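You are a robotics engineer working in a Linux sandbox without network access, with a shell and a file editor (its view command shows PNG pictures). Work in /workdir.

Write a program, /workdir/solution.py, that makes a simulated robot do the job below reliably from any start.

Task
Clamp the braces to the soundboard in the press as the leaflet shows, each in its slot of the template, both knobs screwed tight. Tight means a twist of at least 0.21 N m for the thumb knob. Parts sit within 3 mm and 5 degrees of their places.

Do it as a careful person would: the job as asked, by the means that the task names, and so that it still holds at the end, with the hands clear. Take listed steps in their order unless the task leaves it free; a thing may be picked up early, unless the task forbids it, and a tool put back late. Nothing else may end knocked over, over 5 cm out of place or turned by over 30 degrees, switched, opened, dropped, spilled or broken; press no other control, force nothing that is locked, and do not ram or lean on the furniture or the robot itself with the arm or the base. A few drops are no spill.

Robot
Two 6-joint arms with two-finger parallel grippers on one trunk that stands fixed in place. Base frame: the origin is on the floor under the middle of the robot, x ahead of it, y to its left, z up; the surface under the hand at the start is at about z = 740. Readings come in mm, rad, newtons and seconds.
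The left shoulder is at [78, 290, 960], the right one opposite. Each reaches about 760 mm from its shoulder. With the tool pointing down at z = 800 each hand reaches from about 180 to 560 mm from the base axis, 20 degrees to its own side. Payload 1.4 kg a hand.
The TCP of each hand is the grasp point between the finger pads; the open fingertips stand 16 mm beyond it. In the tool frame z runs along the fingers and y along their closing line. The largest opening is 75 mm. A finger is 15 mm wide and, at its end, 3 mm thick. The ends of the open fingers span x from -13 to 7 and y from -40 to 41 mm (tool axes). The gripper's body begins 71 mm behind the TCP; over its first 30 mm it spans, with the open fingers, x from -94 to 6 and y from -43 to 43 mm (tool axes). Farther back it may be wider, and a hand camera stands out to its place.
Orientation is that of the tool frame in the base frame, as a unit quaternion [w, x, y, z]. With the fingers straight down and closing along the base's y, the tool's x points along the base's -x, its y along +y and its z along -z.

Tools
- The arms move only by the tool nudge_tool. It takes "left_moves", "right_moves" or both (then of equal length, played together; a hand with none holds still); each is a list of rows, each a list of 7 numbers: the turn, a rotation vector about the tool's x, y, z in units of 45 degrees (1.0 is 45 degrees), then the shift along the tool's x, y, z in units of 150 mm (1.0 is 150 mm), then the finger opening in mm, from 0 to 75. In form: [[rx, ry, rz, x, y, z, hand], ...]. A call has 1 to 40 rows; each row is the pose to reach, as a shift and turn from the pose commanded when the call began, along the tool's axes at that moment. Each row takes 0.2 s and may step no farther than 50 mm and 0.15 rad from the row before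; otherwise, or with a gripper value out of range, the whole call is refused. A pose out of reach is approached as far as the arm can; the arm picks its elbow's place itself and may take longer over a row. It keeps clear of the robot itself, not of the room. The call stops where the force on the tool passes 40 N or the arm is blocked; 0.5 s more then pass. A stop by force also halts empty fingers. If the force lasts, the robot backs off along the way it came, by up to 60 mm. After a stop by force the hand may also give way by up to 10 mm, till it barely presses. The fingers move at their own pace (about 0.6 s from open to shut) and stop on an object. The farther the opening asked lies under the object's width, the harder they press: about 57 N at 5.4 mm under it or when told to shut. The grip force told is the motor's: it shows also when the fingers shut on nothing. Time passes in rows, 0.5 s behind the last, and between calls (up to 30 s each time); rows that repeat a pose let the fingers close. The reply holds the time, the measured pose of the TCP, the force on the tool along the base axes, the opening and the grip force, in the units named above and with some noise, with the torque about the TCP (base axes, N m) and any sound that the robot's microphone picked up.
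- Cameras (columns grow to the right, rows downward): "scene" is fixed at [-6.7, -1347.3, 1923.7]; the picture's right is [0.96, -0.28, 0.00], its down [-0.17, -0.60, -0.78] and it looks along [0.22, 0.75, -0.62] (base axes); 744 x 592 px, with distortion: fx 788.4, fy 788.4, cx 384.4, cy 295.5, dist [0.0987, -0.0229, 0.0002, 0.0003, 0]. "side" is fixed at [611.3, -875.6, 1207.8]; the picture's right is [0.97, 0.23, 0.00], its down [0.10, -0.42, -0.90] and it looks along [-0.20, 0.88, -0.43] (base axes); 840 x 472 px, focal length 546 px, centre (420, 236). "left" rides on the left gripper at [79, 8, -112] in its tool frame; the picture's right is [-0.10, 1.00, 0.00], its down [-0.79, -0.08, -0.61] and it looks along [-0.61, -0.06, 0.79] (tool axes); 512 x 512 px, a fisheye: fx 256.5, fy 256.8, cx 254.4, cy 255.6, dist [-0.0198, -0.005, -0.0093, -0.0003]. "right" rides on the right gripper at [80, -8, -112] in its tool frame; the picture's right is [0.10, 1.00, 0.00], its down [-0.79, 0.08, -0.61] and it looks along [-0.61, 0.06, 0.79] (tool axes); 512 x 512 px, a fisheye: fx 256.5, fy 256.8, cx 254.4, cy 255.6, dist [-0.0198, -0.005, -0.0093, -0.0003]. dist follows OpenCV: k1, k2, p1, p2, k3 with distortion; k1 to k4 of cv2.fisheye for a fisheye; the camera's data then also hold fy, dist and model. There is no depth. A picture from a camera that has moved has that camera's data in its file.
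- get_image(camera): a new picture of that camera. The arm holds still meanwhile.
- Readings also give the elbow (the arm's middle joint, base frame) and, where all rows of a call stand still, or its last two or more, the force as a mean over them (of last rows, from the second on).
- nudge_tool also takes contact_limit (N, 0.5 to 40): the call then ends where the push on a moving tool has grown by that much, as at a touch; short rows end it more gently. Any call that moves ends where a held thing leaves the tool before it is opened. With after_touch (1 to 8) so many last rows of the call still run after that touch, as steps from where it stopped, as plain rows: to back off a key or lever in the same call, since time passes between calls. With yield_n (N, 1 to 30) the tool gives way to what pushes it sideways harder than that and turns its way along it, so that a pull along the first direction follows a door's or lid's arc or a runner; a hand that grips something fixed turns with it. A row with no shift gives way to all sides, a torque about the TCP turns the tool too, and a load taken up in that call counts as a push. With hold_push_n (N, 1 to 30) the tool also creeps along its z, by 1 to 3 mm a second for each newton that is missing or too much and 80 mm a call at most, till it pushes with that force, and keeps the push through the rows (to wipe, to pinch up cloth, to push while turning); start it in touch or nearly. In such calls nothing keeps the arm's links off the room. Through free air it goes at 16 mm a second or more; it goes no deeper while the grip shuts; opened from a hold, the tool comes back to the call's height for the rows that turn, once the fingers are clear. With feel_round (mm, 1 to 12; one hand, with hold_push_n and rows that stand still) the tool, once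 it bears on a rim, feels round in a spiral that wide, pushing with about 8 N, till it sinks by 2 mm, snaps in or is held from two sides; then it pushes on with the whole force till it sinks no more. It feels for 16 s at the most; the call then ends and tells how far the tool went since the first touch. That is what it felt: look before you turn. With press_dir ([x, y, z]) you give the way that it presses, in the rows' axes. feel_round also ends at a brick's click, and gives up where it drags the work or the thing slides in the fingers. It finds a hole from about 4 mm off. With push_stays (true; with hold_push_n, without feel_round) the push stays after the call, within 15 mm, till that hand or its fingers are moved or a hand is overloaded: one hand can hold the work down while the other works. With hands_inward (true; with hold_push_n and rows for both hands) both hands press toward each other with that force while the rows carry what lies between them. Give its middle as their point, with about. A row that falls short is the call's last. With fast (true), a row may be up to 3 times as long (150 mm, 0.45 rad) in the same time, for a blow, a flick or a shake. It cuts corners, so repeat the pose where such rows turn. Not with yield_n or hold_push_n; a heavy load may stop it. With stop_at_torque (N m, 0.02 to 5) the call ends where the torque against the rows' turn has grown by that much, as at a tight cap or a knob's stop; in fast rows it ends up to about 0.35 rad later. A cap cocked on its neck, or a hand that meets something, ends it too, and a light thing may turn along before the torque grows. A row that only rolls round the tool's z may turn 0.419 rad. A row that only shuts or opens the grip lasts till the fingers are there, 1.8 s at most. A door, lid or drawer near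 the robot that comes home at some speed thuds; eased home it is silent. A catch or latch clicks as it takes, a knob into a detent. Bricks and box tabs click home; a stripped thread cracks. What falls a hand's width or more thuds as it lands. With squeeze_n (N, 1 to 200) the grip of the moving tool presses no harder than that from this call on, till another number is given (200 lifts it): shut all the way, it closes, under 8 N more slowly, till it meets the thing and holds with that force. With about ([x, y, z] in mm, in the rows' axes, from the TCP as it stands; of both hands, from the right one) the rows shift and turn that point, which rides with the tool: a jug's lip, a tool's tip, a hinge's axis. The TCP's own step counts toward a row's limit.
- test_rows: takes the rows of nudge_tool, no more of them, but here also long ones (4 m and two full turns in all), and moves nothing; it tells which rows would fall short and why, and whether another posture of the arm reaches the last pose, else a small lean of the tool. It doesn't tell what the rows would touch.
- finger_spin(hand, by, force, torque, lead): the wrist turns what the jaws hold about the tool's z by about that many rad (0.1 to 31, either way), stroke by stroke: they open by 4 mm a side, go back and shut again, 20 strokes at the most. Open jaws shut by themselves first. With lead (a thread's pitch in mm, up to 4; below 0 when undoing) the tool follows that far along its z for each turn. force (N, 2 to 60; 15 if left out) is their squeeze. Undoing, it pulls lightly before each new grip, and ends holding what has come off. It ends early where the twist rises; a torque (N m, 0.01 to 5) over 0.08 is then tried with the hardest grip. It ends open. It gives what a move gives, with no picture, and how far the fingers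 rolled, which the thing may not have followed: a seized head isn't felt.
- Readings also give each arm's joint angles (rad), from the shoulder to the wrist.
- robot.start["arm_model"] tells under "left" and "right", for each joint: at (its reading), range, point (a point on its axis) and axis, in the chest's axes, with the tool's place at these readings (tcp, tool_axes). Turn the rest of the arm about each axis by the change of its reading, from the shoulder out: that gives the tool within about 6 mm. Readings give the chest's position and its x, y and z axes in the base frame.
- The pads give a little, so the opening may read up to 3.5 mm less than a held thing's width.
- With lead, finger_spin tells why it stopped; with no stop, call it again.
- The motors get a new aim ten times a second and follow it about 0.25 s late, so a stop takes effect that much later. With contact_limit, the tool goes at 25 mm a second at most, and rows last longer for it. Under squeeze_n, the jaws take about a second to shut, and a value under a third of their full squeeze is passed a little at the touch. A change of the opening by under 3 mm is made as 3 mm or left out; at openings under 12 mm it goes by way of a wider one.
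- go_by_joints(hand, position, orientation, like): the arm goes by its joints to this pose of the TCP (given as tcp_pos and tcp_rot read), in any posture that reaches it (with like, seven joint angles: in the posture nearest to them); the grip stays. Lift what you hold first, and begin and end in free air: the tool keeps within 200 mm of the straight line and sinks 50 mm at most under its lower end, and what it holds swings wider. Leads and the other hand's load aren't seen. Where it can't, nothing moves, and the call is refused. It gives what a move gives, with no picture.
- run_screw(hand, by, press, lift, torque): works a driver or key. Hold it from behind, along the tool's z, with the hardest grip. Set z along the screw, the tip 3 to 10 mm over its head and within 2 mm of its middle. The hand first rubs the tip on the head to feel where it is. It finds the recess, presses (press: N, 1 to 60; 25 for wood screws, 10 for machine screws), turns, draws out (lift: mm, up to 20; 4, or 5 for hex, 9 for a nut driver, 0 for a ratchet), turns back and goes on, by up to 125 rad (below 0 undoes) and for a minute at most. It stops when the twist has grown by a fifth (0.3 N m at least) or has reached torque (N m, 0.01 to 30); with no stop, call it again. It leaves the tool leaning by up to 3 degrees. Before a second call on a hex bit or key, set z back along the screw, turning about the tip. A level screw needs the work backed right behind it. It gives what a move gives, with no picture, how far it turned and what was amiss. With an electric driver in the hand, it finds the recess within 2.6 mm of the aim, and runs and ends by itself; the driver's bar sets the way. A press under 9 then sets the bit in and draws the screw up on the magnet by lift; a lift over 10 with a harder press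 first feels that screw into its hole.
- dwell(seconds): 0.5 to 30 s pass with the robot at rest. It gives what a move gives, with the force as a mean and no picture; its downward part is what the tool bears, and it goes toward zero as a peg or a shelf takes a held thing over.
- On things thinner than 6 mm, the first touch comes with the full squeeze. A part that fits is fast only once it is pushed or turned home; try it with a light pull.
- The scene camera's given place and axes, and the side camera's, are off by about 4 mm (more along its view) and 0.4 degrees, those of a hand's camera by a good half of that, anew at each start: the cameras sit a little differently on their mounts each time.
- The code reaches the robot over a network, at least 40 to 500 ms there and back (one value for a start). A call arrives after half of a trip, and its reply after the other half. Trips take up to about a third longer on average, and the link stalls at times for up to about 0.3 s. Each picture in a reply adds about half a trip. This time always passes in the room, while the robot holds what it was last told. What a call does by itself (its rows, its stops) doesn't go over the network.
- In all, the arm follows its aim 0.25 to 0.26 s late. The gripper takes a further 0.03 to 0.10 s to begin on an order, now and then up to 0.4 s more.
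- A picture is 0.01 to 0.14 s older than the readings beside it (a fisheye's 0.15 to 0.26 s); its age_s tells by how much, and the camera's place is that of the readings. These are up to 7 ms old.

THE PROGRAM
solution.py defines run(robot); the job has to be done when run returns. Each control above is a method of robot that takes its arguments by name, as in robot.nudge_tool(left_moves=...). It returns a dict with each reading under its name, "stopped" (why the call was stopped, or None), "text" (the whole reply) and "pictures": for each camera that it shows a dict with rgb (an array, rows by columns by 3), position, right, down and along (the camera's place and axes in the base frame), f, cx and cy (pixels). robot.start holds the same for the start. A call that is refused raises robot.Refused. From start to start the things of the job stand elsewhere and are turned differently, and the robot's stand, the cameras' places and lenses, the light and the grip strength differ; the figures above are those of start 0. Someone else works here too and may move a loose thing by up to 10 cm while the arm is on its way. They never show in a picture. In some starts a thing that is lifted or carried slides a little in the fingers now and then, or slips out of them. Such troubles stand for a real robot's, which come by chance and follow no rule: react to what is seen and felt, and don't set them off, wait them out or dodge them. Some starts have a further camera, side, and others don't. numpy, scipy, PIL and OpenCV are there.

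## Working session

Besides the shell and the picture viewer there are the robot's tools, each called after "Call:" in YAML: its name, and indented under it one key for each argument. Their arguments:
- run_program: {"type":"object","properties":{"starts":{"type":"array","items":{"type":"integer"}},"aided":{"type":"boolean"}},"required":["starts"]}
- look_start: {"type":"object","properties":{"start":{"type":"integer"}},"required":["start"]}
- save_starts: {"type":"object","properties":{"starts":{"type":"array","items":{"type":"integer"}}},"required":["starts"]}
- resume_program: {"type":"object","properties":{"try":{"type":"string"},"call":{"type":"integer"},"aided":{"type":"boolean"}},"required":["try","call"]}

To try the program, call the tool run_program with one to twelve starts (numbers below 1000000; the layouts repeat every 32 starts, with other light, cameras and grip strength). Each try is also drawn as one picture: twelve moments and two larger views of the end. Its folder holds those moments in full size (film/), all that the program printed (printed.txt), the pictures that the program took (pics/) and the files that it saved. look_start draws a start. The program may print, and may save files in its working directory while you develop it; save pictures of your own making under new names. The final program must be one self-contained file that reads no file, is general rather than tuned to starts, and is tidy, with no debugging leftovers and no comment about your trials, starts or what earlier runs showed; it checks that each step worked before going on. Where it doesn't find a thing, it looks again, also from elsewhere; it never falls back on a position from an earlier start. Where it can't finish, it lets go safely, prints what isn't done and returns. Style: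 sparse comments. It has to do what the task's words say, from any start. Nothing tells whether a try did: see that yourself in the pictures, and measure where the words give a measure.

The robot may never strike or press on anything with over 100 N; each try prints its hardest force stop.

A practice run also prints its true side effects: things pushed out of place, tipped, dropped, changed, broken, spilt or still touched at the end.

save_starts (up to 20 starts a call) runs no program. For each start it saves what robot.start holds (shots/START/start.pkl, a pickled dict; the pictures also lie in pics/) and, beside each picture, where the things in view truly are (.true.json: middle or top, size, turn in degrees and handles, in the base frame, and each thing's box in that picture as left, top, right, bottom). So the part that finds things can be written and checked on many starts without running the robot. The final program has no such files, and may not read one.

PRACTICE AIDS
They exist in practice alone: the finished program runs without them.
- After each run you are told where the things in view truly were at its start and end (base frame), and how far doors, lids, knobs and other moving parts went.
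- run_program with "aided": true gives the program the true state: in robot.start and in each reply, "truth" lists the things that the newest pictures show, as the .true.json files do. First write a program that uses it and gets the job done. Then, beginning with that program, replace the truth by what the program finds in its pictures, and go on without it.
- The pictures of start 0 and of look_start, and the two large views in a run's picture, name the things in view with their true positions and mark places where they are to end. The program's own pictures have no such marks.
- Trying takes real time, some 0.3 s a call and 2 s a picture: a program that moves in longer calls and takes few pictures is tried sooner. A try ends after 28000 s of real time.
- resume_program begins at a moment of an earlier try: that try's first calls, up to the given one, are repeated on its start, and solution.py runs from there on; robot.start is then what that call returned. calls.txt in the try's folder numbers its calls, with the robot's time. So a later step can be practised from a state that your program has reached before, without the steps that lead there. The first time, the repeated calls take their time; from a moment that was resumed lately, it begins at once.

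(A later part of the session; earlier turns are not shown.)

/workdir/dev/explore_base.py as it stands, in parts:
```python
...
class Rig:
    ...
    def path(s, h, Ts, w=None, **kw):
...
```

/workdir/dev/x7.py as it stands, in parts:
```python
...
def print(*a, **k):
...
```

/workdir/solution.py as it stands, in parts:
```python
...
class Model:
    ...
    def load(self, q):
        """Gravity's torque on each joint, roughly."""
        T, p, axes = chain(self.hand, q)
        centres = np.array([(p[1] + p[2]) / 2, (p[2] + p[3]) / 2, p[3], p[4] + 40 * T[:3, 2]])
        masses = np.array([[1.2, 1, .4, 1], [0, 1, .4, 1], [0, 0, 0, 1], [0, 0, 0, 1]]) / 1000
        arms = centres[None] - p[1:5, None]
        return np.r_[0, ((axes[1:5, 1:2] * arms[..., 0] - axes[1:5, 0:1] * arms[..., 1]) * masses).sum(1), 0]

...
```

Call:
run_program:
  starts: [459,460,469,470,471,472,473,474,475,476,477,478]

```text
start 459: the program ran to its end; ended at 1881 s after 1009 calls; force stops 0; side effects: none; picture: runs/067_start459/film.png
truly, at the start (base frame, mm): spruce soundboard middle [581.0, 317.0, 765.0], turned 179.0 degrees; orange template middle [558.0, -205.0, 767.0], turned 178.0 degrees; cross brace middle [402.0, -205.0, 748.0], turned -82.0 degrees; cross brace middle [574.0, -437.0, 748.0], turned 99.0 degrees; tail block middle [533.0, -274.0, 748.0], turned -18.0 degrees; fan brace middle [758.0, -458.0, 748.0], turned 149.0 degrees; fan brace middle [438.0, -439.0, 748.0], turned 13.0 degrees; fan brace middle [753.0, -274.0, 748.0], turned -50.0 degrees; clear caul middle [443.0, 46.0, 757.0], turned -92.0 degrees; thumb knob middle [389.0, 315.0, 748.0], turned -47.0 degrees; thumb knob middle [416.0, 467.0, 748.0], turned -170.0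 degrees; brace holder middle [563.0, -350.0, 743.0], turned -89.0 degrees; template rest middle [543.0, -204.0, 752.0], turned -92.0 degrees
truly, at the end (base frame, mm): spruce soundboard middle [597.0, 48.0, 765.0], turned -78.0 degrees; orange template middle [597.0, 48.0, 770.0], turned -78.0 degrees; cross brace middle [578.0, 134.0, 774.0], turned 12.0 degrees; cross brace middle [594.0, 58.0, 774.0], turned -168.0 degrees; tail block middle [616.0, -50.0, 774.0], turned 12.0 degrees; fan brace middle [573.0, -3.0, 774.0], turned -85.0 degrees; fan brace middle [639.0, 11.0, 774.0], turned 109.0 degrees; fan brace middle [605.0, 4.0, 774.0], turned -78.0 degrees; clear caul middle [596.0, 47.0, 799.0], turned -78.0 degrees; thumb knob middle [569.0, 175.0, 801.0], turned -86.0 degrees; thumb knob middle [624.0, -81.0, 801.0], turned 87.0 degrees; brace holder middle [563.0, -350.0, 743.0], turned -89.0 degrees; soundboard rest middle [566.0, 318.0, 752.0], turned -91.0 degrees; template rest middle [543.0, -204.0, 752.0], turned -92.0 degrees
Trouble: the left arm was stopped: stopped in row 5 (left hand): the held thing left the tool; the commanded pose is now the measured one
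The braces are clamped and both knobs are tight.

start 460: the program ran to its end; ended at 1749 s after 813 calls; force stops 0; side effects: none; picture: runs/067_start460/film.png
truly, at the start (base frame, mm): spruce soundboard middle [395.0, 212.0, 765.0], turned 179.0 degrees; orange template middle [410.0, -319.0, 767.0], turned 180.0 degrees; cross brace middle [287.0, -243.0, 748.0], turned -5.0 degrees; cross brace middle [707.0, -438.0, 748.0], turned 103.0 degrees; tail block middle [509.0, -562.0, 748.0], turned -68.0 degrees; fan brace middle [416.0, -530.0, 748.0], turned 152.0 degrees; fan brace middle [261.0, -361.0, 748.0], turned -104.0 degrees; fan brace middle [561.0, -409.0, 748.0], turned -24.0 degrees; clear caul middle [314.0, -55.0, 757.0], turned -93.0 degrees; thumb knob middle [477.0, 412.0, 748.0], turned 31.0 degrees; thumb knob middle [543.0, 199.0, 748.0], turned 21.0 degrees; template rest middle [395.0, -318.0, 752.0], turned -90.0 degrees; press base middle [485.0, -60.0, 774.0], turned -90.0 degrees; soundboard rest middle [380.0, 212.0, 752.0], turned -91.0 degrees; brace holder middle [404.0, -452.0, 743.0], turned -90.0 degrees
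truly, at the end (base frame, mm): spruce soundboard middle [485.0, -60.0, 765.0], turned -90.0 degrees; orange template middle [484.0, -60.0, 770.0], turned -90.0 degrees; cross brace middle [484.0, -50.0, 774.0], turned 0.0 degrees; cross brace middle [484.0, 28.0, 774.0], turned 0.0 degrees; tail block middle [484.0, -160.0, 774.0], turned 0.0 degrees; fan brace middle [484.0, -105.0, 774.0], turned -90.0 degrees; fan brace middle [518.0, -105.0, 774.0], turned -83.0 degrees; fan brace middle [450.0, -105.0, 774.0], turned 83.0 degrees; clear caul middle [484.0, -60.0, 799.0], turned -90.0 degrees; thumb knob middle [484.0, 71.0, 801.0], turned -34.0 degrees; thumb knob middle [485.0, -191.0, 801.0], turned -77.0 degrees; brace holder middle [404.0, -452.0, 743.0], turned -90.0 degrees; template rest middle [395.0, -318.0, 752.0], turned -90.0 degrees; soundboard rest middle [380.0, 212.0, 752.0], turned -90.0 degrees
The braces are clamped and both knobs are tight.

start 469: the program ran to its end; ended at 1677 s after 857 calls; force stops 0; side effects: none; picture: runs/067_start469/film.png
truly, at the start (base frame, mm): spruce soundboard middle [413.0, 305.0, 765.0], turned -180.0 degrees; orange template middle [410.0, -269.0, 767.0], turned 180.0 degrees; cross brace middle [338.0, -410.0, 752.0], turned 0.0 degrees; cross brace middle [304.0, -543.0, 748.0], turned -62.0 degrees; tail block middle [369.0, -515.0, 748.0], turned -11.0 degrees; fan brace middle [590.0, -246.0, 748.0], turned -17.0 degrees; fan brace middle [245.0, -291.0, 748.0], turned -51.0 degrees; fan brace middle [406.0, -365.0, 748.0], turned 171.0 degrees; clear caul middle [293.0, -13.0, 757.0], turned -92.0 degrees; thumb knob middle [550.0, 221.0, 748.0], turned -140.0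 degrees; thumb knob middle [451.0, 442.0, 748.0], turned 15.0 degrees; soundboard rest middle [398.0, 305.0, 752.0], turned -90.0 degrees; brace holder middle [432.0, -431.0, 743.0], turned -90.0 degrees; template rest middle [395.0, -268.0, 752.0], turned -90.0 degrees
truly, at the end (base frame, mm): spruce soundboard middle [485.0, -10.0, 765.0], turned -90.0 degrees; orange template middle [485.0, -10.0, 770.0], turned -90.0 degrees; cross brace middle [485.0, 1.0, 774.0], turned 0.0 degrees; cross brace middle [485.0, 78.0, 774.0], turned 0.0 degrees; tail block middle [484.0, -109.0, 774.0], turned 0.0 degrees; fan brace middle [450.0, -55.0, 774.0], turned 83.0 degrees; fan brace middle [485.0, -54.0, 774.0], turned -90.0 degrees; fan brace middle [519.0, -54.0, 774.0], turned -83.0 degrees; clear caul middle [485.0, -10.0, 799.0], turned -90.0 degrees; thumb knob middle [485.0, -141.0, 801.0], turned 174.0 degrees; thumb knob middle [485.0, 121.0, 801.0], turned 134.0 degrees; brace holder middle [432.0, -431.0, 743.0], turned -90.0 degrees; soundboard rest middle [398.0, 305.0, 752.0], turned -89.0 degrees; template rest middle [395.0, -268.0, 752.0], turned -90.0 degrees
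Trouble: the knob does not go in
The braces are clamped and both knobs are tight.

start 470: the program ran to its end; ended at 1513 s after 823 calls; force stops 0; side effects: none; picture: runs/067_start470/film.png
truly, at the start (base frame, mm): spruce soundboard middle [469.0, 363.0, 765.0], turned -177.0 degrees; orange template middle [469.0, -213.0, 767.0], turned 180.0 degrees; cross brace middle [360.0, -331.0, 752.0], turned 0.0 degrees; cross brace middle [310.0, -481.0, 748.0], turned -128.0 degrees; tail block middle [286.0, -163.0, 748.0], turned -173.0 degrees; fan brace middle [478.0, -298.0, 748.0], turned -170.0 degrees; fan brace middle [483.0, -463.0, 748.0], turned 29.0 degrees; fan brace middle [705.0, -389.0, 748.0], turned 52.0 degrees; clear caul middle [367.0, 46.0, 757.0], turned -88.0 degrees; thumb knob middle [391.0, 519.0, 748.0], turned -140.0 degrees; thumb knob middle [701.0, 283.0, 748.0], turned -120.0 degrees; press base middle [535.0, 40.0, 774.0], turned -90.0 degrees; brace holder middle [454.0, -352.0, 743.0], turned -90.0 degrees; soundboard rest middle [454.0, 362.0, 752.0], turned -87.0 degrees; template rest middle [454.0, -213.0, 752.0], turned -90.0 degrees
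truly, at the end (base frame, mm): spruce soundboard middle [535.0, 40.0, 765.0], turned -90.0 degrees; orange template middle [535.0, 39.0, 770.0], turned -90.0 degrees; cross brace middle [535.0, 50.0, 774.0], turned 0.0 degrees; cross brace middle [534.0, 128.0, 774.0], turned 180.0 degrees; tail block middle [534.0, -61.0, 774.0], turned 179.0 degrees; fan brace middle [534.0, -5.0, 774.0], turned -90.0 degrees; fan brace middle [568.0, -5.0, 774.0], turned 97.0 degrees; fan brace middle [500.0, -5.0, 774.0], turned 82.0 degrees; clear caul middle [534.0, 39.0, 799.0], turned -90.0 degrees; thumb knob middle [535.0, 171.0, 801.0], turned 154.0 degrees; thumb knob middle [534.0, -91.0, 801.0], turned 119.0 degrees; soundboard rest middle [454.0, 362.0, 752.0], turned -87.0 degrees; brace holder middle [454.0, -352.0, 743.0], turned -90.0 degrees; template rest middle [454.0, -213.0, 752.0], turned -90.0 degrees
The braces are clamped and both knobs are tight.

start 471: the program ran to its end; ended at 1953 s after 824 calls; force stops 0; side effects: none; picture: runs/067_start471/film.png
truly, at the start (base frame, mm): spruce soundboard middle [380.0, 308.0, 765.0], turned 178.0 degrees; orange template middle [419.0, -212.0, 767.0], turned -179.0 degrees; cross brace middle [504.0, -458.0, 748.0], turned -83.0 degrees; cross brace middle [588.0, -469.0, 748.0], turned 40.0 degrees; tail block middle [350.0, -301.0, 748.0], turned 6.0 degrees; fan brace middle [417.0, -331.0, 752.0], turned 0.0 degrees; fan brace middle [352.0, -459.0, 748.0], turned -107.0 degrees; fan brace middle [575.0, -331.0, 748.0], turned 119.0 degrees; clear caul middle [313.0, 28.0, 757.0], turned -89.0 degrees; thumb knob middle [335.0, 475.0, 748.0], turned 36.0 degrees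; thumb knob middle [440.0, 480.0, 748.0], turned 124.0 degrees; template rest middle [404.0, -212.0, 752.0], turned -89.0 degrees; brace holder middle [404.0, -352.0, 743.0], turned -90.0 degrees; press base middle [485.0, 40.0, 774.0], turned -90.0 degrees; soundboard rest middle [365.0, 309.0, 752.0], turned -92.0 degrees
truly, at the end (base frame, mm): spruce soundboard middle [485.0, 39.0, 765.0], turned -90.0 degrees; orange template middle [485.0, 40.0, 770.0], turned -90.0 degrees; cross brace middle [485.0, 128.0, 774.0], turned 179.0 degrees; cross brace middle [485.0, 50.0, 774.0], turned 0.0 degrees; tail block middle [485.0, -60.0, 774.0], turned 0.0 degrees; fan brace middle [484.0, -4.0, 774.0], turned 90.0 degrees; fan brace middle [518.0, -4.0, 774.0], turned -84.0 degrees; fan brace middle [451.0, -4.0, 774.0], turned -97.0 degrees; clear caul middle [485.0, 40.0, 799.0], turned -90.0 degrees; thumb knob middle [485.0, 171.0, 801.0], turned 147.0 degrees; thumb knob middle [485.0, -91.0, 801.0], turned 38.0 degrees; brace holder middle [404.0, -352.0, 743.0], turned -90.0 degrees; soundboard rest middle [366.0, 309.0, 752.0], turned -91.0 degrees; template rest middle [404.0, -212.0, 752.0], turned -89.0 degrees
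Trouble: the knob is not where it was
The braces are clamped and both knobs are tight.

start 472: the program ran to its end; ended at 2044 s after 957 calls; force stops 0; side effects: none; picture: runs/067_start472/film.png
truly, at the start (base frame, mm): spruce soundboard middle [462.0, 227.0, 765.0], turned 173.0 degrees; orange template middle [450.0, -332.0, 767.0], turned -172.0 degrees; cross brace middle [391.0, -580.0, 748.0], turned -98.0 degrees; cross brace middle [323.0, -564.0, 748.0], turned -77.0 degrees; tail block middle [527.0, -567.0, 748.0], turned 69.0 degrees; fan brace middle [532.0, -254.0, 748.0], turned 4.0 degrees; fan brace middle [425.0, -506.0, 748.0], turned -13.0 degrees; fan brace middle [602.0, -517.0, 743.0], turned 160.0 degrees; clear caul middle [363.0, -71.0, 757.0], turned -93.0 degrees; thumb knob middle [353.0, 389.0, 748.0], turned 43.0 degrees; thumb knob middle [605.0, 424.0, 748.0], turned 150.0 degrees; template rest middle [435.0, -334.0, 752.0], turned -82.0 degrees; soundboard rest middle [447.0, 229.0, 752.0], turned -97.0 degrees; press base middle [535.0, -60.0, 774.0], turned -90.0 degrees; brace holder middle [454.0, -452.0, 743.0], turned -90.0 degrees
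truly, at the end (base frame, mm): spruce soundboard middle [535.0, -61.0, 765.0], turned -90.0 degrees; orange template middle [535.0, -60.0, 770.0], turned -90.0 degrees; cross brace middle [535.0, -50.0, 774.0], turned 1.0 degrees; cross brace middle [535.0, 28.0, 774.0], turned 0.0 degrees; tail block middle [534.0, -161.0, 774.0], turned -180.0 degrees; fan brace middle [534.0, -105.0, 774.0], turned 91.0 degrees; fan brace middle [569.0, -105.0, 774.0], turned 97.0 degrees; fan brace middle [500.0, -105.0, 774.0], turned -97.0 degrees; clear caul middle [535.0, -59.0, 799.0], turned -90.0 degrees; thumb knob middle [535.0, 71.0, 801.0], turned -31.0 degrees; thumb knob middle [535.0, -191.0, 801.0], turned 42.0 degrees; brace holder middle [454.0, -452.0, 743.0], turned -90.0 degrees; template rest middle [435.0, -334.0, 752.0], turned -82.0 degrees; soundboard rest middle [447.0, 229.0, 752.0], turned -97.0 degrees
The braces are clamped and both knobs are tight.

start 473: the program ran to its end; ended at 1587 s after 838 calls; force stops 0; side effects: none; picture: runs/067_start473/film.png
truly, at the start (base frame, mm): spruce soundboard middle [401.0, 191.0, 765.0], turned 170.0 degrees; orange template middle [460.0, -369.0, 767.0], turned 180.0 degrees; cross brace middle [307.0, -328.0, 748.0], turned 149.0 degrees; cross brace middle [668.0, -577.0, 748.0], turned 80.0 degrees; tail block middle [474.0, -575.0, 748.0], turned 136.0 degrees; fan brace middle [425.0, -644.0, 748.0], turned 49.0 degrees; fan brace middle [637.0, -337.0, 748.0], turned 77.0 degrees; fan brace middle [388.0, -450.0, 748.0], turned 11.0 degrees; clear caul middle [374.0, -119.0, 757.0], turned -91.0 degrees; thumb knob middle [284.0, -118.0, 748.0], turned 97.0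 degrees; thumb knob middle [574.0, 346.0, 748.0], turned -125.0 degrees; soundboard rest middle [386.0, 193.0, 752.0], turned -100.0 degrees; brace holder middle [454.0, -502.0, 743.0], turned -90.0 degrees; template rest middle [445.0, -368.0, 752.0], turned -90.0 degrees; press base middle [535.0, -110.0, 774.0], turned -90.0 degrees
truly, at the end (base frame, mm): spruce soundboard middle [535.0, -110.0, 765.0], turned -90.0 degrees; orange template middle [535.0, -109.0, 770.0], turned -90.0 degrees; cross brace middle [534.0, -21.0, 774.0], turned 180.0 degrees; cross brace middle [535.0, -99.0, 774.0], turned -180.0 degrees; tail block middle [535.0, -209.0, 774.0], turned 179.0 degrees; fan brace middle [535.0, -155.0, 774.0], turned -90.0 degrees; fan brace middle [500.0, -154.0, 774.0], turned 82.0 degrees; fan brace middle [569.0, -154.0, 774.0], turned 97.0 degrees; clear caul middle [534.0, -109.0, 799.0], turned 90.0 degrees; thumb knob middle [534.0, 21.0, 801.0], turned 118.0 degrees; thumb knob middle [535.0, -241.0, 801.0], turned 108.0 degrees; brace holder middle [454.0, -502.0, 743.0], turned -90.0 degrees; template rest middle [445.0, -368.0, 752.0], turned -90.0 degrees; soundboard rest middle [381.0, 194.0, 752.0], turned -100.0 degrees
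The braces are clamped and both knobs are tight.

start 474: the program ran to its end; ended at 1747 s after 920 calls; force stops 0; side effects: none; picture: runs/067_start474/film.png
truly, at the start (base frame, mm): spruce soundboard middle [362.0, 170.0, 765.0], turned 175.0 degrees; orange template middle [410.0, -369.0, 767.0], turned 180.0 degrees; cross brace middle [290.0, -454.0, 748.0], turned 179.0 degrees; cross brace middle [420.0, -610.0, 748.0], turned 163.0 degrees; tail block middle [254.0, -603.0, 748.0], turned 48.0 degrees; fan brace middle [344.0, -603.0, 748.0], turned 82.0 degrees; fan brace middle [639.0, -536.0, 748.0], turned -29.0 degrees; fan brace middle [667.0, -442.0, 748.0], turned -149.0 degrees; clear caul middle [283.0, -126.0, 757.0], turned -89.0 degrees; thumb knob middle [414.0, 264.0, 748.0], turned -117.0 degrees; thumb knob middle [402.0, 324.0, 748.0], turned -150.0 degrees; template rest middle [395.0, -368.0, 752.0], turned -90.0 degrees; soundboard rest middle [347.0, 171.0, 752.0], turned -95.0 degrees; brace holder middle [404.0, -502.0, 743.0], turned -90.0 degrees; press base middle [485.0, -110.0, 774.0], turned -90.0 degrees
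truly, at the end (base frame, mm): spruce soundboard middle [484.0, -110.0, 765.0], turned -90.0 degrees; orange template middle [485.0, -109.0, 770.0], turned -90.0 degrees; cross brace middle [483.0, -100.0, 774.0], turned -180.0 degrees; cross brace middle [483.0, -22.0, 774.0], turned -180.0 degrees; tail block middle [484.0, -209.0, 774.0], turned -180.0 degrees; fan brace middle [518.0, -155.0, 774.0], turned 97.0 degrees; fan brace middle [484.0, -155.0, 774.0], turned 90.0 degrees; fan brace middle [450.0, -155.0, 774.0], turned -97.0 degrees; clear caul middle [484.0, -109.0, 799.0], turned -90.0 degrees; thumb knob middle [485.0, -241.0, 801.0], turned 13.0 degrees; thumb knob middle [484.0, 21.0, 801.0], turned 158.0 degrees; brace holder middle [404.0, -502.0, 743.0], turned -90.0 degrees; template rest middle [395.0, -368.0, 752.0], turned -90.0 degrees; soundboard rest middle [348.0, 171.0, 752.0], turned -94.0 degrees
Trouble: the left arm was stopped: stopped in row 6 (left hand): the held thing left the tool; the commanded pose is now the measured one
Trouble: the right arm was stopped: out of reach
The braces are clamped and both knobs are tight.

start 475: the program ran to its end; ended at 1633 s after 786 calls; force stops 0; side effects: none; picture: runs/067_start475/film.png
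truly, at the start (base frame, mm): spruce soundboard middle [419.0, 333.0, 765.0], turned -178.0 degrees; orange template middle [437.0, -217.0, 767.0], turned 179.0 degrees; cross brace middle [364.0, -512.0, 748.0], turned -161.0 degrees; cross brace middle [476.0, -303.0, 748.0], turned -2.0 degrees; tail block middle [676.0, -286.0, 748.0], turned 167.0 degrees; fan brace middle [286.0, -175.0, 748.0], turned 33.0 degrees; fan brace middle [464.0, -440.0, 748.0], turned -144.0 degrees; fan brace middle [310.0, -267.0, 748.0], turned 95.0 degrees; clear caul middle [300.0, 27.0, 757.0], turned -93.0 degrees; thumb knob middle [511.0, 444.0, 748.0], turned -76.0 degrees; thumb knob middle [439.0, 486.0, 748.0], turned -94.0 degrees; brace holder middle [404.0, -352.0, 743.0], turned -90.0 degrees; press base middle [485.0, 40.0, 774.0], turned -90.0 degrees; soundboard rest middle [404.0, 333.0, 752.0], turned -88.0 degrees; template rest middle [422.0, -216.0, 752.0], turned -91.0 degrees
truly, at the end (base frame, mm): spruce soundboard middle [484.0, 40.0, 765.0], turned -90.0 degrees; orange template middle [485.0, 40.0, 770.0], turned -90.0 degrees; cross brace middle [484.0, 50.0, 774.0], turned 180.0 degrees; cross brace middle [485.0, 128.0, 774.0], turned -180.0 degrees; tail block middle [485.0, -59.0, 774.0], turned 179.0 degrees; fan brace middle [451.0, -4.0, 774.0], turned 83.0 degrees; fan brace middle [518.0, -5.0, 774.0], turned -83.0 degrees; fan brace middle [484.0, -5.0, 774.0], turned 90.0 degrees; clear caul middle [484.0, 40.0, 799.0], turned -90.0 degrees; thumb knob middle [484.0, -91.0, 801.0], turned -156.0 degrees; thumb knob middle [485.0, 171.0, 801.0], turned -161.0 degrees; brace holder middle [404.0, -352.0, 743.0], turned -90.0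 degrees; soundboard rest middle [404.0, 333.0, 752.0], turned -88.0 degrees; template rest middle [422.0, -216.0, 752.0], turned -91.0 degrees
The braces are clamped and both knobs are tight.

start 476: the program ran to its end; ended at 1366 s after 769 calls; force stops 0; side effects: none; picture: runs/067_start476/film.png
truly, at the start (base frame, mm): spruce soundboard middle [432.0, 231.0, 765.0], turned 178.0 degrees; orange template middle [410.0, -319.0, 767.0], turned 180.0 degrees; cross brace middle [334.0, -587.0, 748.0], turned 111.0 degrees; cross brace middle [227.0, -542.0, 748.0], turned -100.0 degrees; tail block middle [542.0, -355.0, 748.0], turned -150.0 degrees; fan brace middle [438.0, -390.0, 748.0], turned 178.0 degrees; fan brace middle [589.0, -532.0, 748.0], turned 71.0 degrees; fan brace middle [471.0, -579.0, 748.0], turned -19.0 degrees; clear caul middle [317.0, -80.0, 757.0], turned -91.0 degrees; thumb knob middle [310.0, 381.0, 748.0], turned -27.0 degrees; thumb knob middle [487.0, 408.0, 748.0], turned -46.0 degrees; brace holder middle [404.0, -452.0, 743.0], turned -90.0 degrees; soundboard rest middle [417.0, 232.0, 752.0], turned -92.0 degrees; press base middle [485.0, -60.0, 774.0], turned -90.0 degrees; template rest middle [395.0, -318.0, 752.0], turned -90.0 degrees
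truly, at the end (base frame, mm): spruce soundboard middle [485.0, -60.0, 765.0], turned -90.0 degrees; orange template middle [485.0, -60.0, 770.0], turned -90.0 degrees; cross brace middle [485.0, -50.0, 774.0], turned 180.0 degrees; cross brace middle [485.0, 28.0, 774.0], turned 0.0 degrees; tail block middle [484.0, -159.0, 774.0], turned 179.0 degrees; fan brace middle [519.0, -105.0, 774.0], turned 97.0 degrees; fan brace middle [450.0, -104.0, 774.0], turned 82.0 degrees; fan brace middle [484.0, -104.0, 774.0], turned 90.0 degrees; clear caul middle [485.0, -60.0, 799.0], turned -90.0 degrees; thumb knob middle [485.0, 71.0, 801.0], turned -120.0 degrees; thumb knob middle [485.0, -191.0, 801.0], turned 56.0 degrees; brace holder middle [404.0, -452.0, 743.0], turned -90.0 degrees; template rest middle [395.0, -318.0, 752.0], turned -90.0 degrees; soundboard rest middle [418.0, 231.0, 752.0], turned -91.0 degrees
Trouble: the tail block is not where it was
The braces are clamped and both knobs are tight.

start 477: the program ran to its end; ended at 1715 s after 870 calls; force stops 0; side effects: none; picture: runs/067_start477/film.png
truly, at the start (base frame, mm): spruce soundboard middle [402.0, 378.0, 765.0], turned 177.0 degrees; orange template middle [458.0, -165.0, 767.0], turned 179.0 degrees; cross brace middle [663.0, -366.0, 748.0], turned -118.0 degrees; cross brace middle [674.0, -265.0, 748.0], turned 130.0 degrees; tail block middle [531.0, -323.0, 752.0], turned -4.0 degrees; fan brace middle [445.0, -275.0, 752.0], turned -4.0 degrees; fan brace middle [295.0, -123.0, 748.0], turned 26.0 degrees; fan brace middle [443.0, -385.0, 748.0], turned 141.0 degrees; clear caul middle [352.0, 99.0, 757.0], turned -93.0 degrees; thumb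 knob middle [422.0, 576.0, 748.0], turned -137.0 degrees; thumb knob middle [389.0, 464.0, 748.0], turned 145.0 degrees; press base middle [535.0, 90.0, 774.0], turned -90.0 degrees; brace holder middle [430.0, -295.0, 743.0], turned -94.0 degrees; soundboard rest middle [387.0, 379.0, 752.0], turned -93.0 degrees; template rest middle [443.0, -164.0, 752.0], turned -91.0 degrees
truly, at the end (base frame, mm): spruce soundboard middle [535.0, 90.0, 765.0], turned -90.0 degrees; orange template middle [534.0, 90.0, 770.0], turned -90.0 degrees; cross brace middle [533.0, 101.0, 774.0], turned 180.0 degrees; cross brace middle [534.0, 179.0, 774.0], turned -180.0 degrees; tail block middle [533.0, -9.0, 774.0], turned 0.0 degrees; fan brace middle [499.0, 45.0, 774.0], turned -97.0 degrees; fan brace middle [568.0, 46.0, 774.0], turned 96.0 degrees; fan brace middle [533.0, 46.0, 774.0], turned -90.0 degrees; clear caul middle [535.0, 90.0, 799.0], turned 90.0 degrees; thumb knob middle [534.0, -41.0, 801.0], turned 128.0 degrees; thumb knob middle [535.0, 221.0, 801.0], turned 72.0 degrees; soundboard rest middle [387.0, 379.0, 752.0], turned -93.0 degrees; brace holder middle [430.0, -295.0, 743.0], turned -94.0 degrees; template rest middle [443.0, -164.0, 752.0], turned -91.0 degrees
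Trouble: the left arm was stopped: stopped in row 5 (left hand): the held thing left the tool; the commanded pose is now the measured one
The braces are clamped and both knobs are tight.

start 478: the program ran to its end; ended at 1914 s after 1093 calls; force stops 0; side effects: none; picture: runs/067_start478/film.png
truly, at the start (base frame, mm): spruce soundboard middle [414.0, 291.0, 765.0], turned 178.0 degrees; orange template middle [477.0, -272.0, 767.0], turned -177.0 degrees; cross brace middle [746.0, -471.0, 748.0], turned 154.0 degrees; cross brace middle [547.0, -535.0, 748.0], turned 30.0 degrees; tail block middle [287.0, -292.0, 748.0], turned -31.0 degrees; fan brace middle [442.0, -529.0, 748.0], turned 73.0 degrees; fan brace middle [297.0, -518.0, 748.0], turned 82.0 degrees; fan brace middle [686.0, -346.0, 748.0], turned 123.0 degrees; clear caul middle [335.0, -12.0, 757.0], turned -91.0 degrees; thumb knob middle [620.0, 190.0, 748.0], turned -5.0 degrees; thumb knob middle [463.0, 508.0, 748.0], turned 45.0 degrees; brace holder middle [454.0, -402.0, 743.0], turned -90.0 degrees; press base middle [535.0, -10.0, 774.0], turned -90.0 degrees; soundboard rest middle [399.0, 292.0, 752.0], turned -92.0 degrees; template rest middle [462.0, -273.0, 752.0], turned -87.0 degrees
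truly, at the end (base frame, mm): spruce soundboard middle [536.0, -11.0, 765.0], turned -90.0 degrees; orange template middle [536.0, -10.0, 782.0], turned -90.0 degrees; cross brace middle [536.0, 0.0, 774.0], turned -180.0 degrees; cross brace middle [537.0, 78.0, 774.0], turned 0.0 degrees; tail block middle [287.0, -292.0, 748.0], turned -31.0 degrees; fan brace middle [536.0, -61.0, 774.0], turned 90.0 degrees; fan brace middle [569.0, -55.0, 774.0], turned 97.0 degrees; fan brace middle [502.0, -55.0, 774.0], turned 83.0 degrees; clear caul middle [335.0, -12.0, 757.0], turned -91.0 degrees; thumb knob middle [620.0, 190.0, 748.0], turned -5.0 degrees; thumb knob middle [463.0, 508.0, 748.0], turned 45.0 degrees; brace holder middle [454.0, -402.0, 743.0], turned -90.0 degrees; soundboard rest middle [399.0, 292.0, 752.0], turned -92.0 degrees; template rest middle [462.0, -273.0, 752.0], turned -87.0 degrees
Trouble: the cross brace is not where it was
Trouble: the fan brace is not at its place
Trouble: the fan brace is not at its place
Trouble: the fan brace is not where it was
Trouble: the fan brace is not where it was
Trouble: the fan brace is not where it was
Trouble: the fan brace is not where it was
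Trouble: the fan brace is not where it was
Trouble: the fan brace is not where it was
Trouble: the fan brace is not where it was
Trouble: the fan brace is not where it was
Not done: fan brace 3, tail block 1, the caul, putting on the left knob, putting on the right knob, tightening the left knob, tightening the right knob, rechecking the left knob
```

View /workdir/runs/067_start478/film.png

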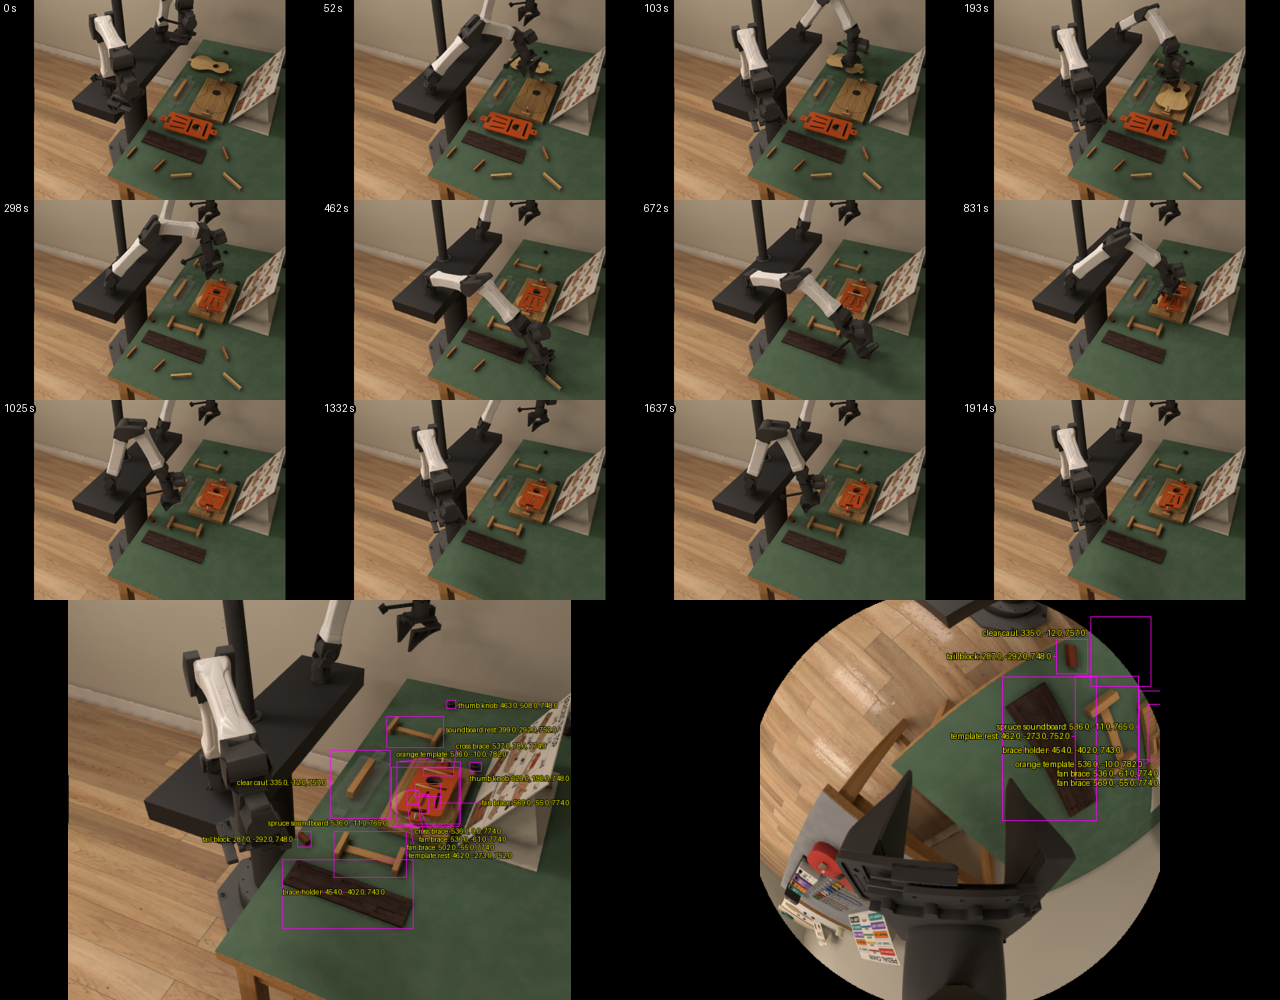

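```bash
cd /workdir && cp solution.py old/solution_final_candidate2.py && grep -n "go_by_joints" runs/067_start478/calls.txt | tr '\n' ' '; python3 - <<'EOF'
import glob, json, os, numpy as np
fs=sorted(glob.glob('runs/067_start478/pics/*.json'), key=lambda f:int(os.path.basename(f).split('_')[0]))
print(len(fs))
for i,f in enumerate(fs):
    j=json.load(open(f))
    if i>75: print(i, os.path.basename(f)[:-5], np.round(j['position']).astype(int), end=' | ')
EOF
```

```text
1:1 0.9 s go_by_joints 3:3 5.7 s go_by_joints 229:229 425.3 s go_by_joints 423:423 754.0 s go_by_joints 525:525 925.4 s go_by_joints 594:594 1044.2 s go_by_joints 660:660 1157.3 s go_by_joints 728:728 1274.9 s go_by_joints 807:807 1416.0 s go_by_joints 875:875 1534.6 s go_by_joints 944:944 1653.5 s go_by_joints 1024:1024 1792.8 s go_by_joints 1092:1092 1910.1 s go_by_joints 303
76 280_right [ 585 -432  864] | 77 284_right [ 596 -401  845] | 78 294_right [ 583 -403  823] | 79 304_right [ 303 -171  884] | 80 312_right [ 302 -167  879] | 81 314_right [401   4 869] | 82 318_right [402  -4 864] | 83 320_right [403  -4 868] | 84 323_right [405   1 867] | 85 327_right [404   1 868] | 86 330_right [401   5 853] | 87 336_right [427 -59 962] | 88 338_right [ 267 -503  938] | 89 340_right [ 160 -517  884] | 90 349_right [ 164 -521  880] | 91 351_right [437 -67 868] | 92 355_right [433 -69 861] | 93 357_right [433 -68 862] | 94 364_right [439 -68 861] | 95 368_right [438 -72 849] | 96 374_right [ 455 -101  951] | 97 377_right [ 394 -504  933] | 98 380_right [ 316 -502  888] | 99 386_right [ 318 -507  890] | 100 388_right [410 -54 876] | 101 393_right [404 -54 874] | 102 395_right [404 -54 874] | 103 397_right [409 -53 873] | 104 401_right [406 -52 861] | 105 407_right [438 -96 961] | 106 410_right [ 545 -335  888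] | 107 413_right [ 570 -434  858] | 108 423_right [ 571 -433  847] | 109 425_right [354 -33 832] | 110 428_right [349 -33 829] | 111 430_right [350 -32 832] | 112 435_right [355 -33 830] | 113 443_right [356 -33 830] | 114 447_right [355 -33 830] | 115 451_right [355 -34 833] | 116 459_right [354 -33 834] | 117 462_right [357 -28 823] | 118 468_right [ 404 -101  961] | 119 470_right [ 402 -154  938] | 120 472_right [381 -60 956] | 121 476_right [ 367 -105 1041] | 122 478_right [ 390 -109 1009] | 123 480_right [ 280 -462 1028] | 124 483_right [ 411 -444 1020] | 125 485_right [ 487 -423  952] | 126 487_right [ 265 -253 1033] | 127 490_right [ 422 -249 1023] | 128 492_right [ 490 -256  970] | 129 494_right [ 273  -37 1032] | 130 496_right [ 374  -79 1004] | 131 499_right [473 -97 939] | 132 502_left [ 266  239 1032] | 133 505_left [ 424  241 1022] | 134 507_left [489 251 973] | 135 509_left [ 272  452 1031] | 136 512_left [ 404  440 1020] | 137 514_left [481 422 955] | 138 533_right [ 336 -481  938] | 139 535_right [ 272 -436  894] | 140 541_right [ 274 -438  905] | 141 543_right [ 484 -157  895] | 142 549_right [ 472 -153  901] | 143 551_right [ 472 -153  903] | 144 559_right [ 474 -152  905] | 145 564_right [ 474 -152  906] | 146 565_right [ 474 -152  906] | 147 568_right [ 485 -151  896] | 148 573_right [403 -99 959] | 149 575_right [ 402 -154  936] | 150 578_right [382 -57 956] | 151 583_right [ 390  -91 1055] | 152 585_right [ 390 -110 1010] | 153 587_right [ 276 -462 1028] | 154 590_right [ 409 -445 1011] | 155 592_right [ 484 -422  952] | 156 594_right [ 265 -255 1028] | 157 597_right [ 422 -252 1020] | 158 599_right [ 492 -258  970] | 159 601_right [ 271  -39 1030] | 160 603_right [372 -80 997] | 161 605_right [472 -97 932] | 162 608_left [ 267  242 1035] | 163 612_left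 [ 420  243 1030] | 164 614_left [490 252 971] | 165 616_left [ 274  453 1036] | 166 619_left [ 406  438 1021] | 167 621_left [480 421 955] | 168 646_right [ 291 -220  936] | 169 648_right [ 305 -237  940] | 170 655_right [ 392  -88 1040] | 171 657_right [ 282 -226 1027] | 172 659_right [ 280 -462 1025] | 173 662_right [ 409 -442 1014] | 174 664_right [ 489 -422  954] | 175 666_right [ 264 -253 1027] | 176 669_right [ 423 -252 1017] | 177 671_right [ 493 -255  971] | 178 673_right [ 270  -38 1029] | 179 675_right [ 372  -83 1000] | 180 678_right [474 -97 931] | 181 681_left [ 263  241 1031] | 182 684_left [ 420  241 1028] | 183 686_left [488 251 973] | 184 688_left [ 273  453 1033] | 185 691_left [ 404  440 1020] | 186 693_left [477 421 956] | 187 714_right [ 292 -220  934] | 188 716_right [ 306 -238  939] | 189 721_right [ 372 -104 1027] | 190 723_right [ 280 -228 1027] | 191 725_right [ 280 -464 1022] | 192 728_right [ 409 -448 1009] | 193 730_right [ 485 -426  950] | 194 732_right [ 265 -254 1029] | 195 735_right [ 421 -250 1018] | 196 737_right [ 494 -258  969] | 197 739_right [ 273  -38 1028] | 198 741_right [374 -82 996] | 199 743_right [474 -96 926] | 200 747_left [ 266  241 1029] | 201 750_left [ 422  243 1027] | 202 752_left [492 252 973] | 203 754_left [ 271  451 1036] | 204 757_left [ 404  440 1020] | 205 759_left [480 421 955] | 206 784_right [ 292 -218  933] | 207 786_right [ 304 -238  937] | 208 792_right [ 392  -88 1042] | 209 794_right [ 279 -226 1027] | 210 796_right [ 280 -465 1022] | 211 800_right [ 412 -447 1009] | 212 802_right [ 486 -422  949] | 213 804_right [ 263 -253 1022] | 214 807_right [ 421 -250 1017] | 215 809_right [ 492 -257  967] | 216 811_right [ 271  -38 1029] | 217 813_right [374 -80 996] | 218 815_right [474 -96 929] | 219 818_left [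 266  239 1034] | 220 821_left [ 423  242 1028] | 221 823_left [491 253 975] | 222 826_left [ 273  449 1031] | 223 829_left [ 408  441 1016] | 224 831_left [480 422 951] | 225 865_right [ 325 -218  934] | 226 867_right [ 333 -237  936] | 227 872_right [ 376 -102 1028] | 228 874_right [ 306 -226 1026] | 229 876_right [ 278 -463 1022] | 230 879_right [ 412 -447 1003] | 231 881_right [ 485 -423  948] | 232 883_right [ 260 -253 1028] | 233 886_right [ 422 -253 1017] | 234 888_right [ 490 -257  965] | 235 890_right [ 271  -38 1030] | 236 892_right [371 -82 994] | 237 894_right [475 -95 929] | 238 897_left [ 266  243 1033] | 239 900_left [ 421  244 1028] | 240 902_left [492 253 971] | 241 904_left [ 276  451 1035] | 242 907_left [ 406  444 1021] | 243 910_left [480 421 953] | 244 934_right [ 292 -219  935] | 245 936_right [ 304 -238  934] | 246 941_right [ 372 -102 1026] | 247 943_right [ 274 -230 1023] | 248 945_right [ 277 -464 1020] | 249 949_right [ 411 -448 1006] | 250 951_right [ 485 -422  944] | 251 954_right [ 261 -255 1026] | 252 958_right [ 422 -251 1016] | 253 960_right [ 492 -257  964] | 254 962_right [ 270  -40 1025] | 255 964_right [372 -80 993] | 256 966_right [476 -95 930] | 257 969_left [ 266  241 1032] | 258 972_left [ 420  243 1028] | 259 974_left [492 253 972] | 260 976_left [ 274  453 1034] | 261 979_left [ 408  441 1019] | 262 981_left [480 422 955] | 263 1005_right [ 293 -220  934] | 264 1007_right [ 305 -240  936] | 265 1012_right [ 373 -102 1028] | 266 1014_right [ 276 -227 1024] | 267 1016_right [ 281 -464 1019] | 268 1019_right [ 416 -446 1001] | 269 1021_right [ 486 -422  946] | 270 1023_right [ 263 -254 1025] | 271 1026_right [ 421 -252 1017] | 272 1028_right [ 491 -258  962] | 273 1030_right [ 272  -37 1028] | 274 1032_right [371 -81 994] | 275 1034_right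 [475 -95 928] | 276 1037_left [ 263  244 1032] | 277 1041_left [ 421  242 1029] | 278 1043_left [490 251 974] | 279 1045_left [ 273  451 1032] | 280 1048_left [ 406  440 1018] | 281 1050_left [481 420 953] | 282 1086_right [ 295 -218  934] | 283 1088_right [ 304 -239  936] | 284 1093_right [ 372 -104 1028] | 285 1095_right [ 278 -229 1027] | 286 1097_right [ 279 -468 1024] | 287 1100_right [ 411 -450 1007] | 288 1102_right [ 484 -424  948] | 289 1104_right [ 266 -252 1024] | 290 1108_right [ 423 -254 1013] | 291 1110_right [ 492 -257  963] | 292 1112_right [ 272  -37 1030] | 293 1114_right [375 -80 995] | 294 1116_right [473 -96 927] | 295 1119_left [ 263  243 1029] | 296 1122_left [ 419  243 1026] | 297 1124_left [490 253 966] | 298 1126_left [ 272  453 1033] | 299 1129_left [ 403  439 1019] | 300 1131_left [480 420 954] | 301 1155_right [ 292 -219  934] | 302 1157_right [ 303 -239  936] | 
```

```bash
cd /workdir && python3 - <<'EOF'
import cv2, numpy as np, json
names='407 425 428 430 435 443 447 451 459 462 468 470 472 478 543 551 568 573 575 578'.split()
ims=[]
for n in names:
    im=cv2.imread(f'runs/067_start478/pics/{n}_right.png')[40:340,106:406]; im=cv2.resize(im,(400,400),interpolation=cv2.INTER_CUBIC)
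    im=np.clip(im*1.4,0,255).astype(np.uint8)
    cv2.putText(im,n,(5,20),0,.7,(0,255,255),2); ims.append(im)
cv2.imwrite('/tmp/m478.png', np.vstack([np.hstack(ims[i:i+5]) for i in range(0,20,5)]))
EOF
```

```text
(no output)
```

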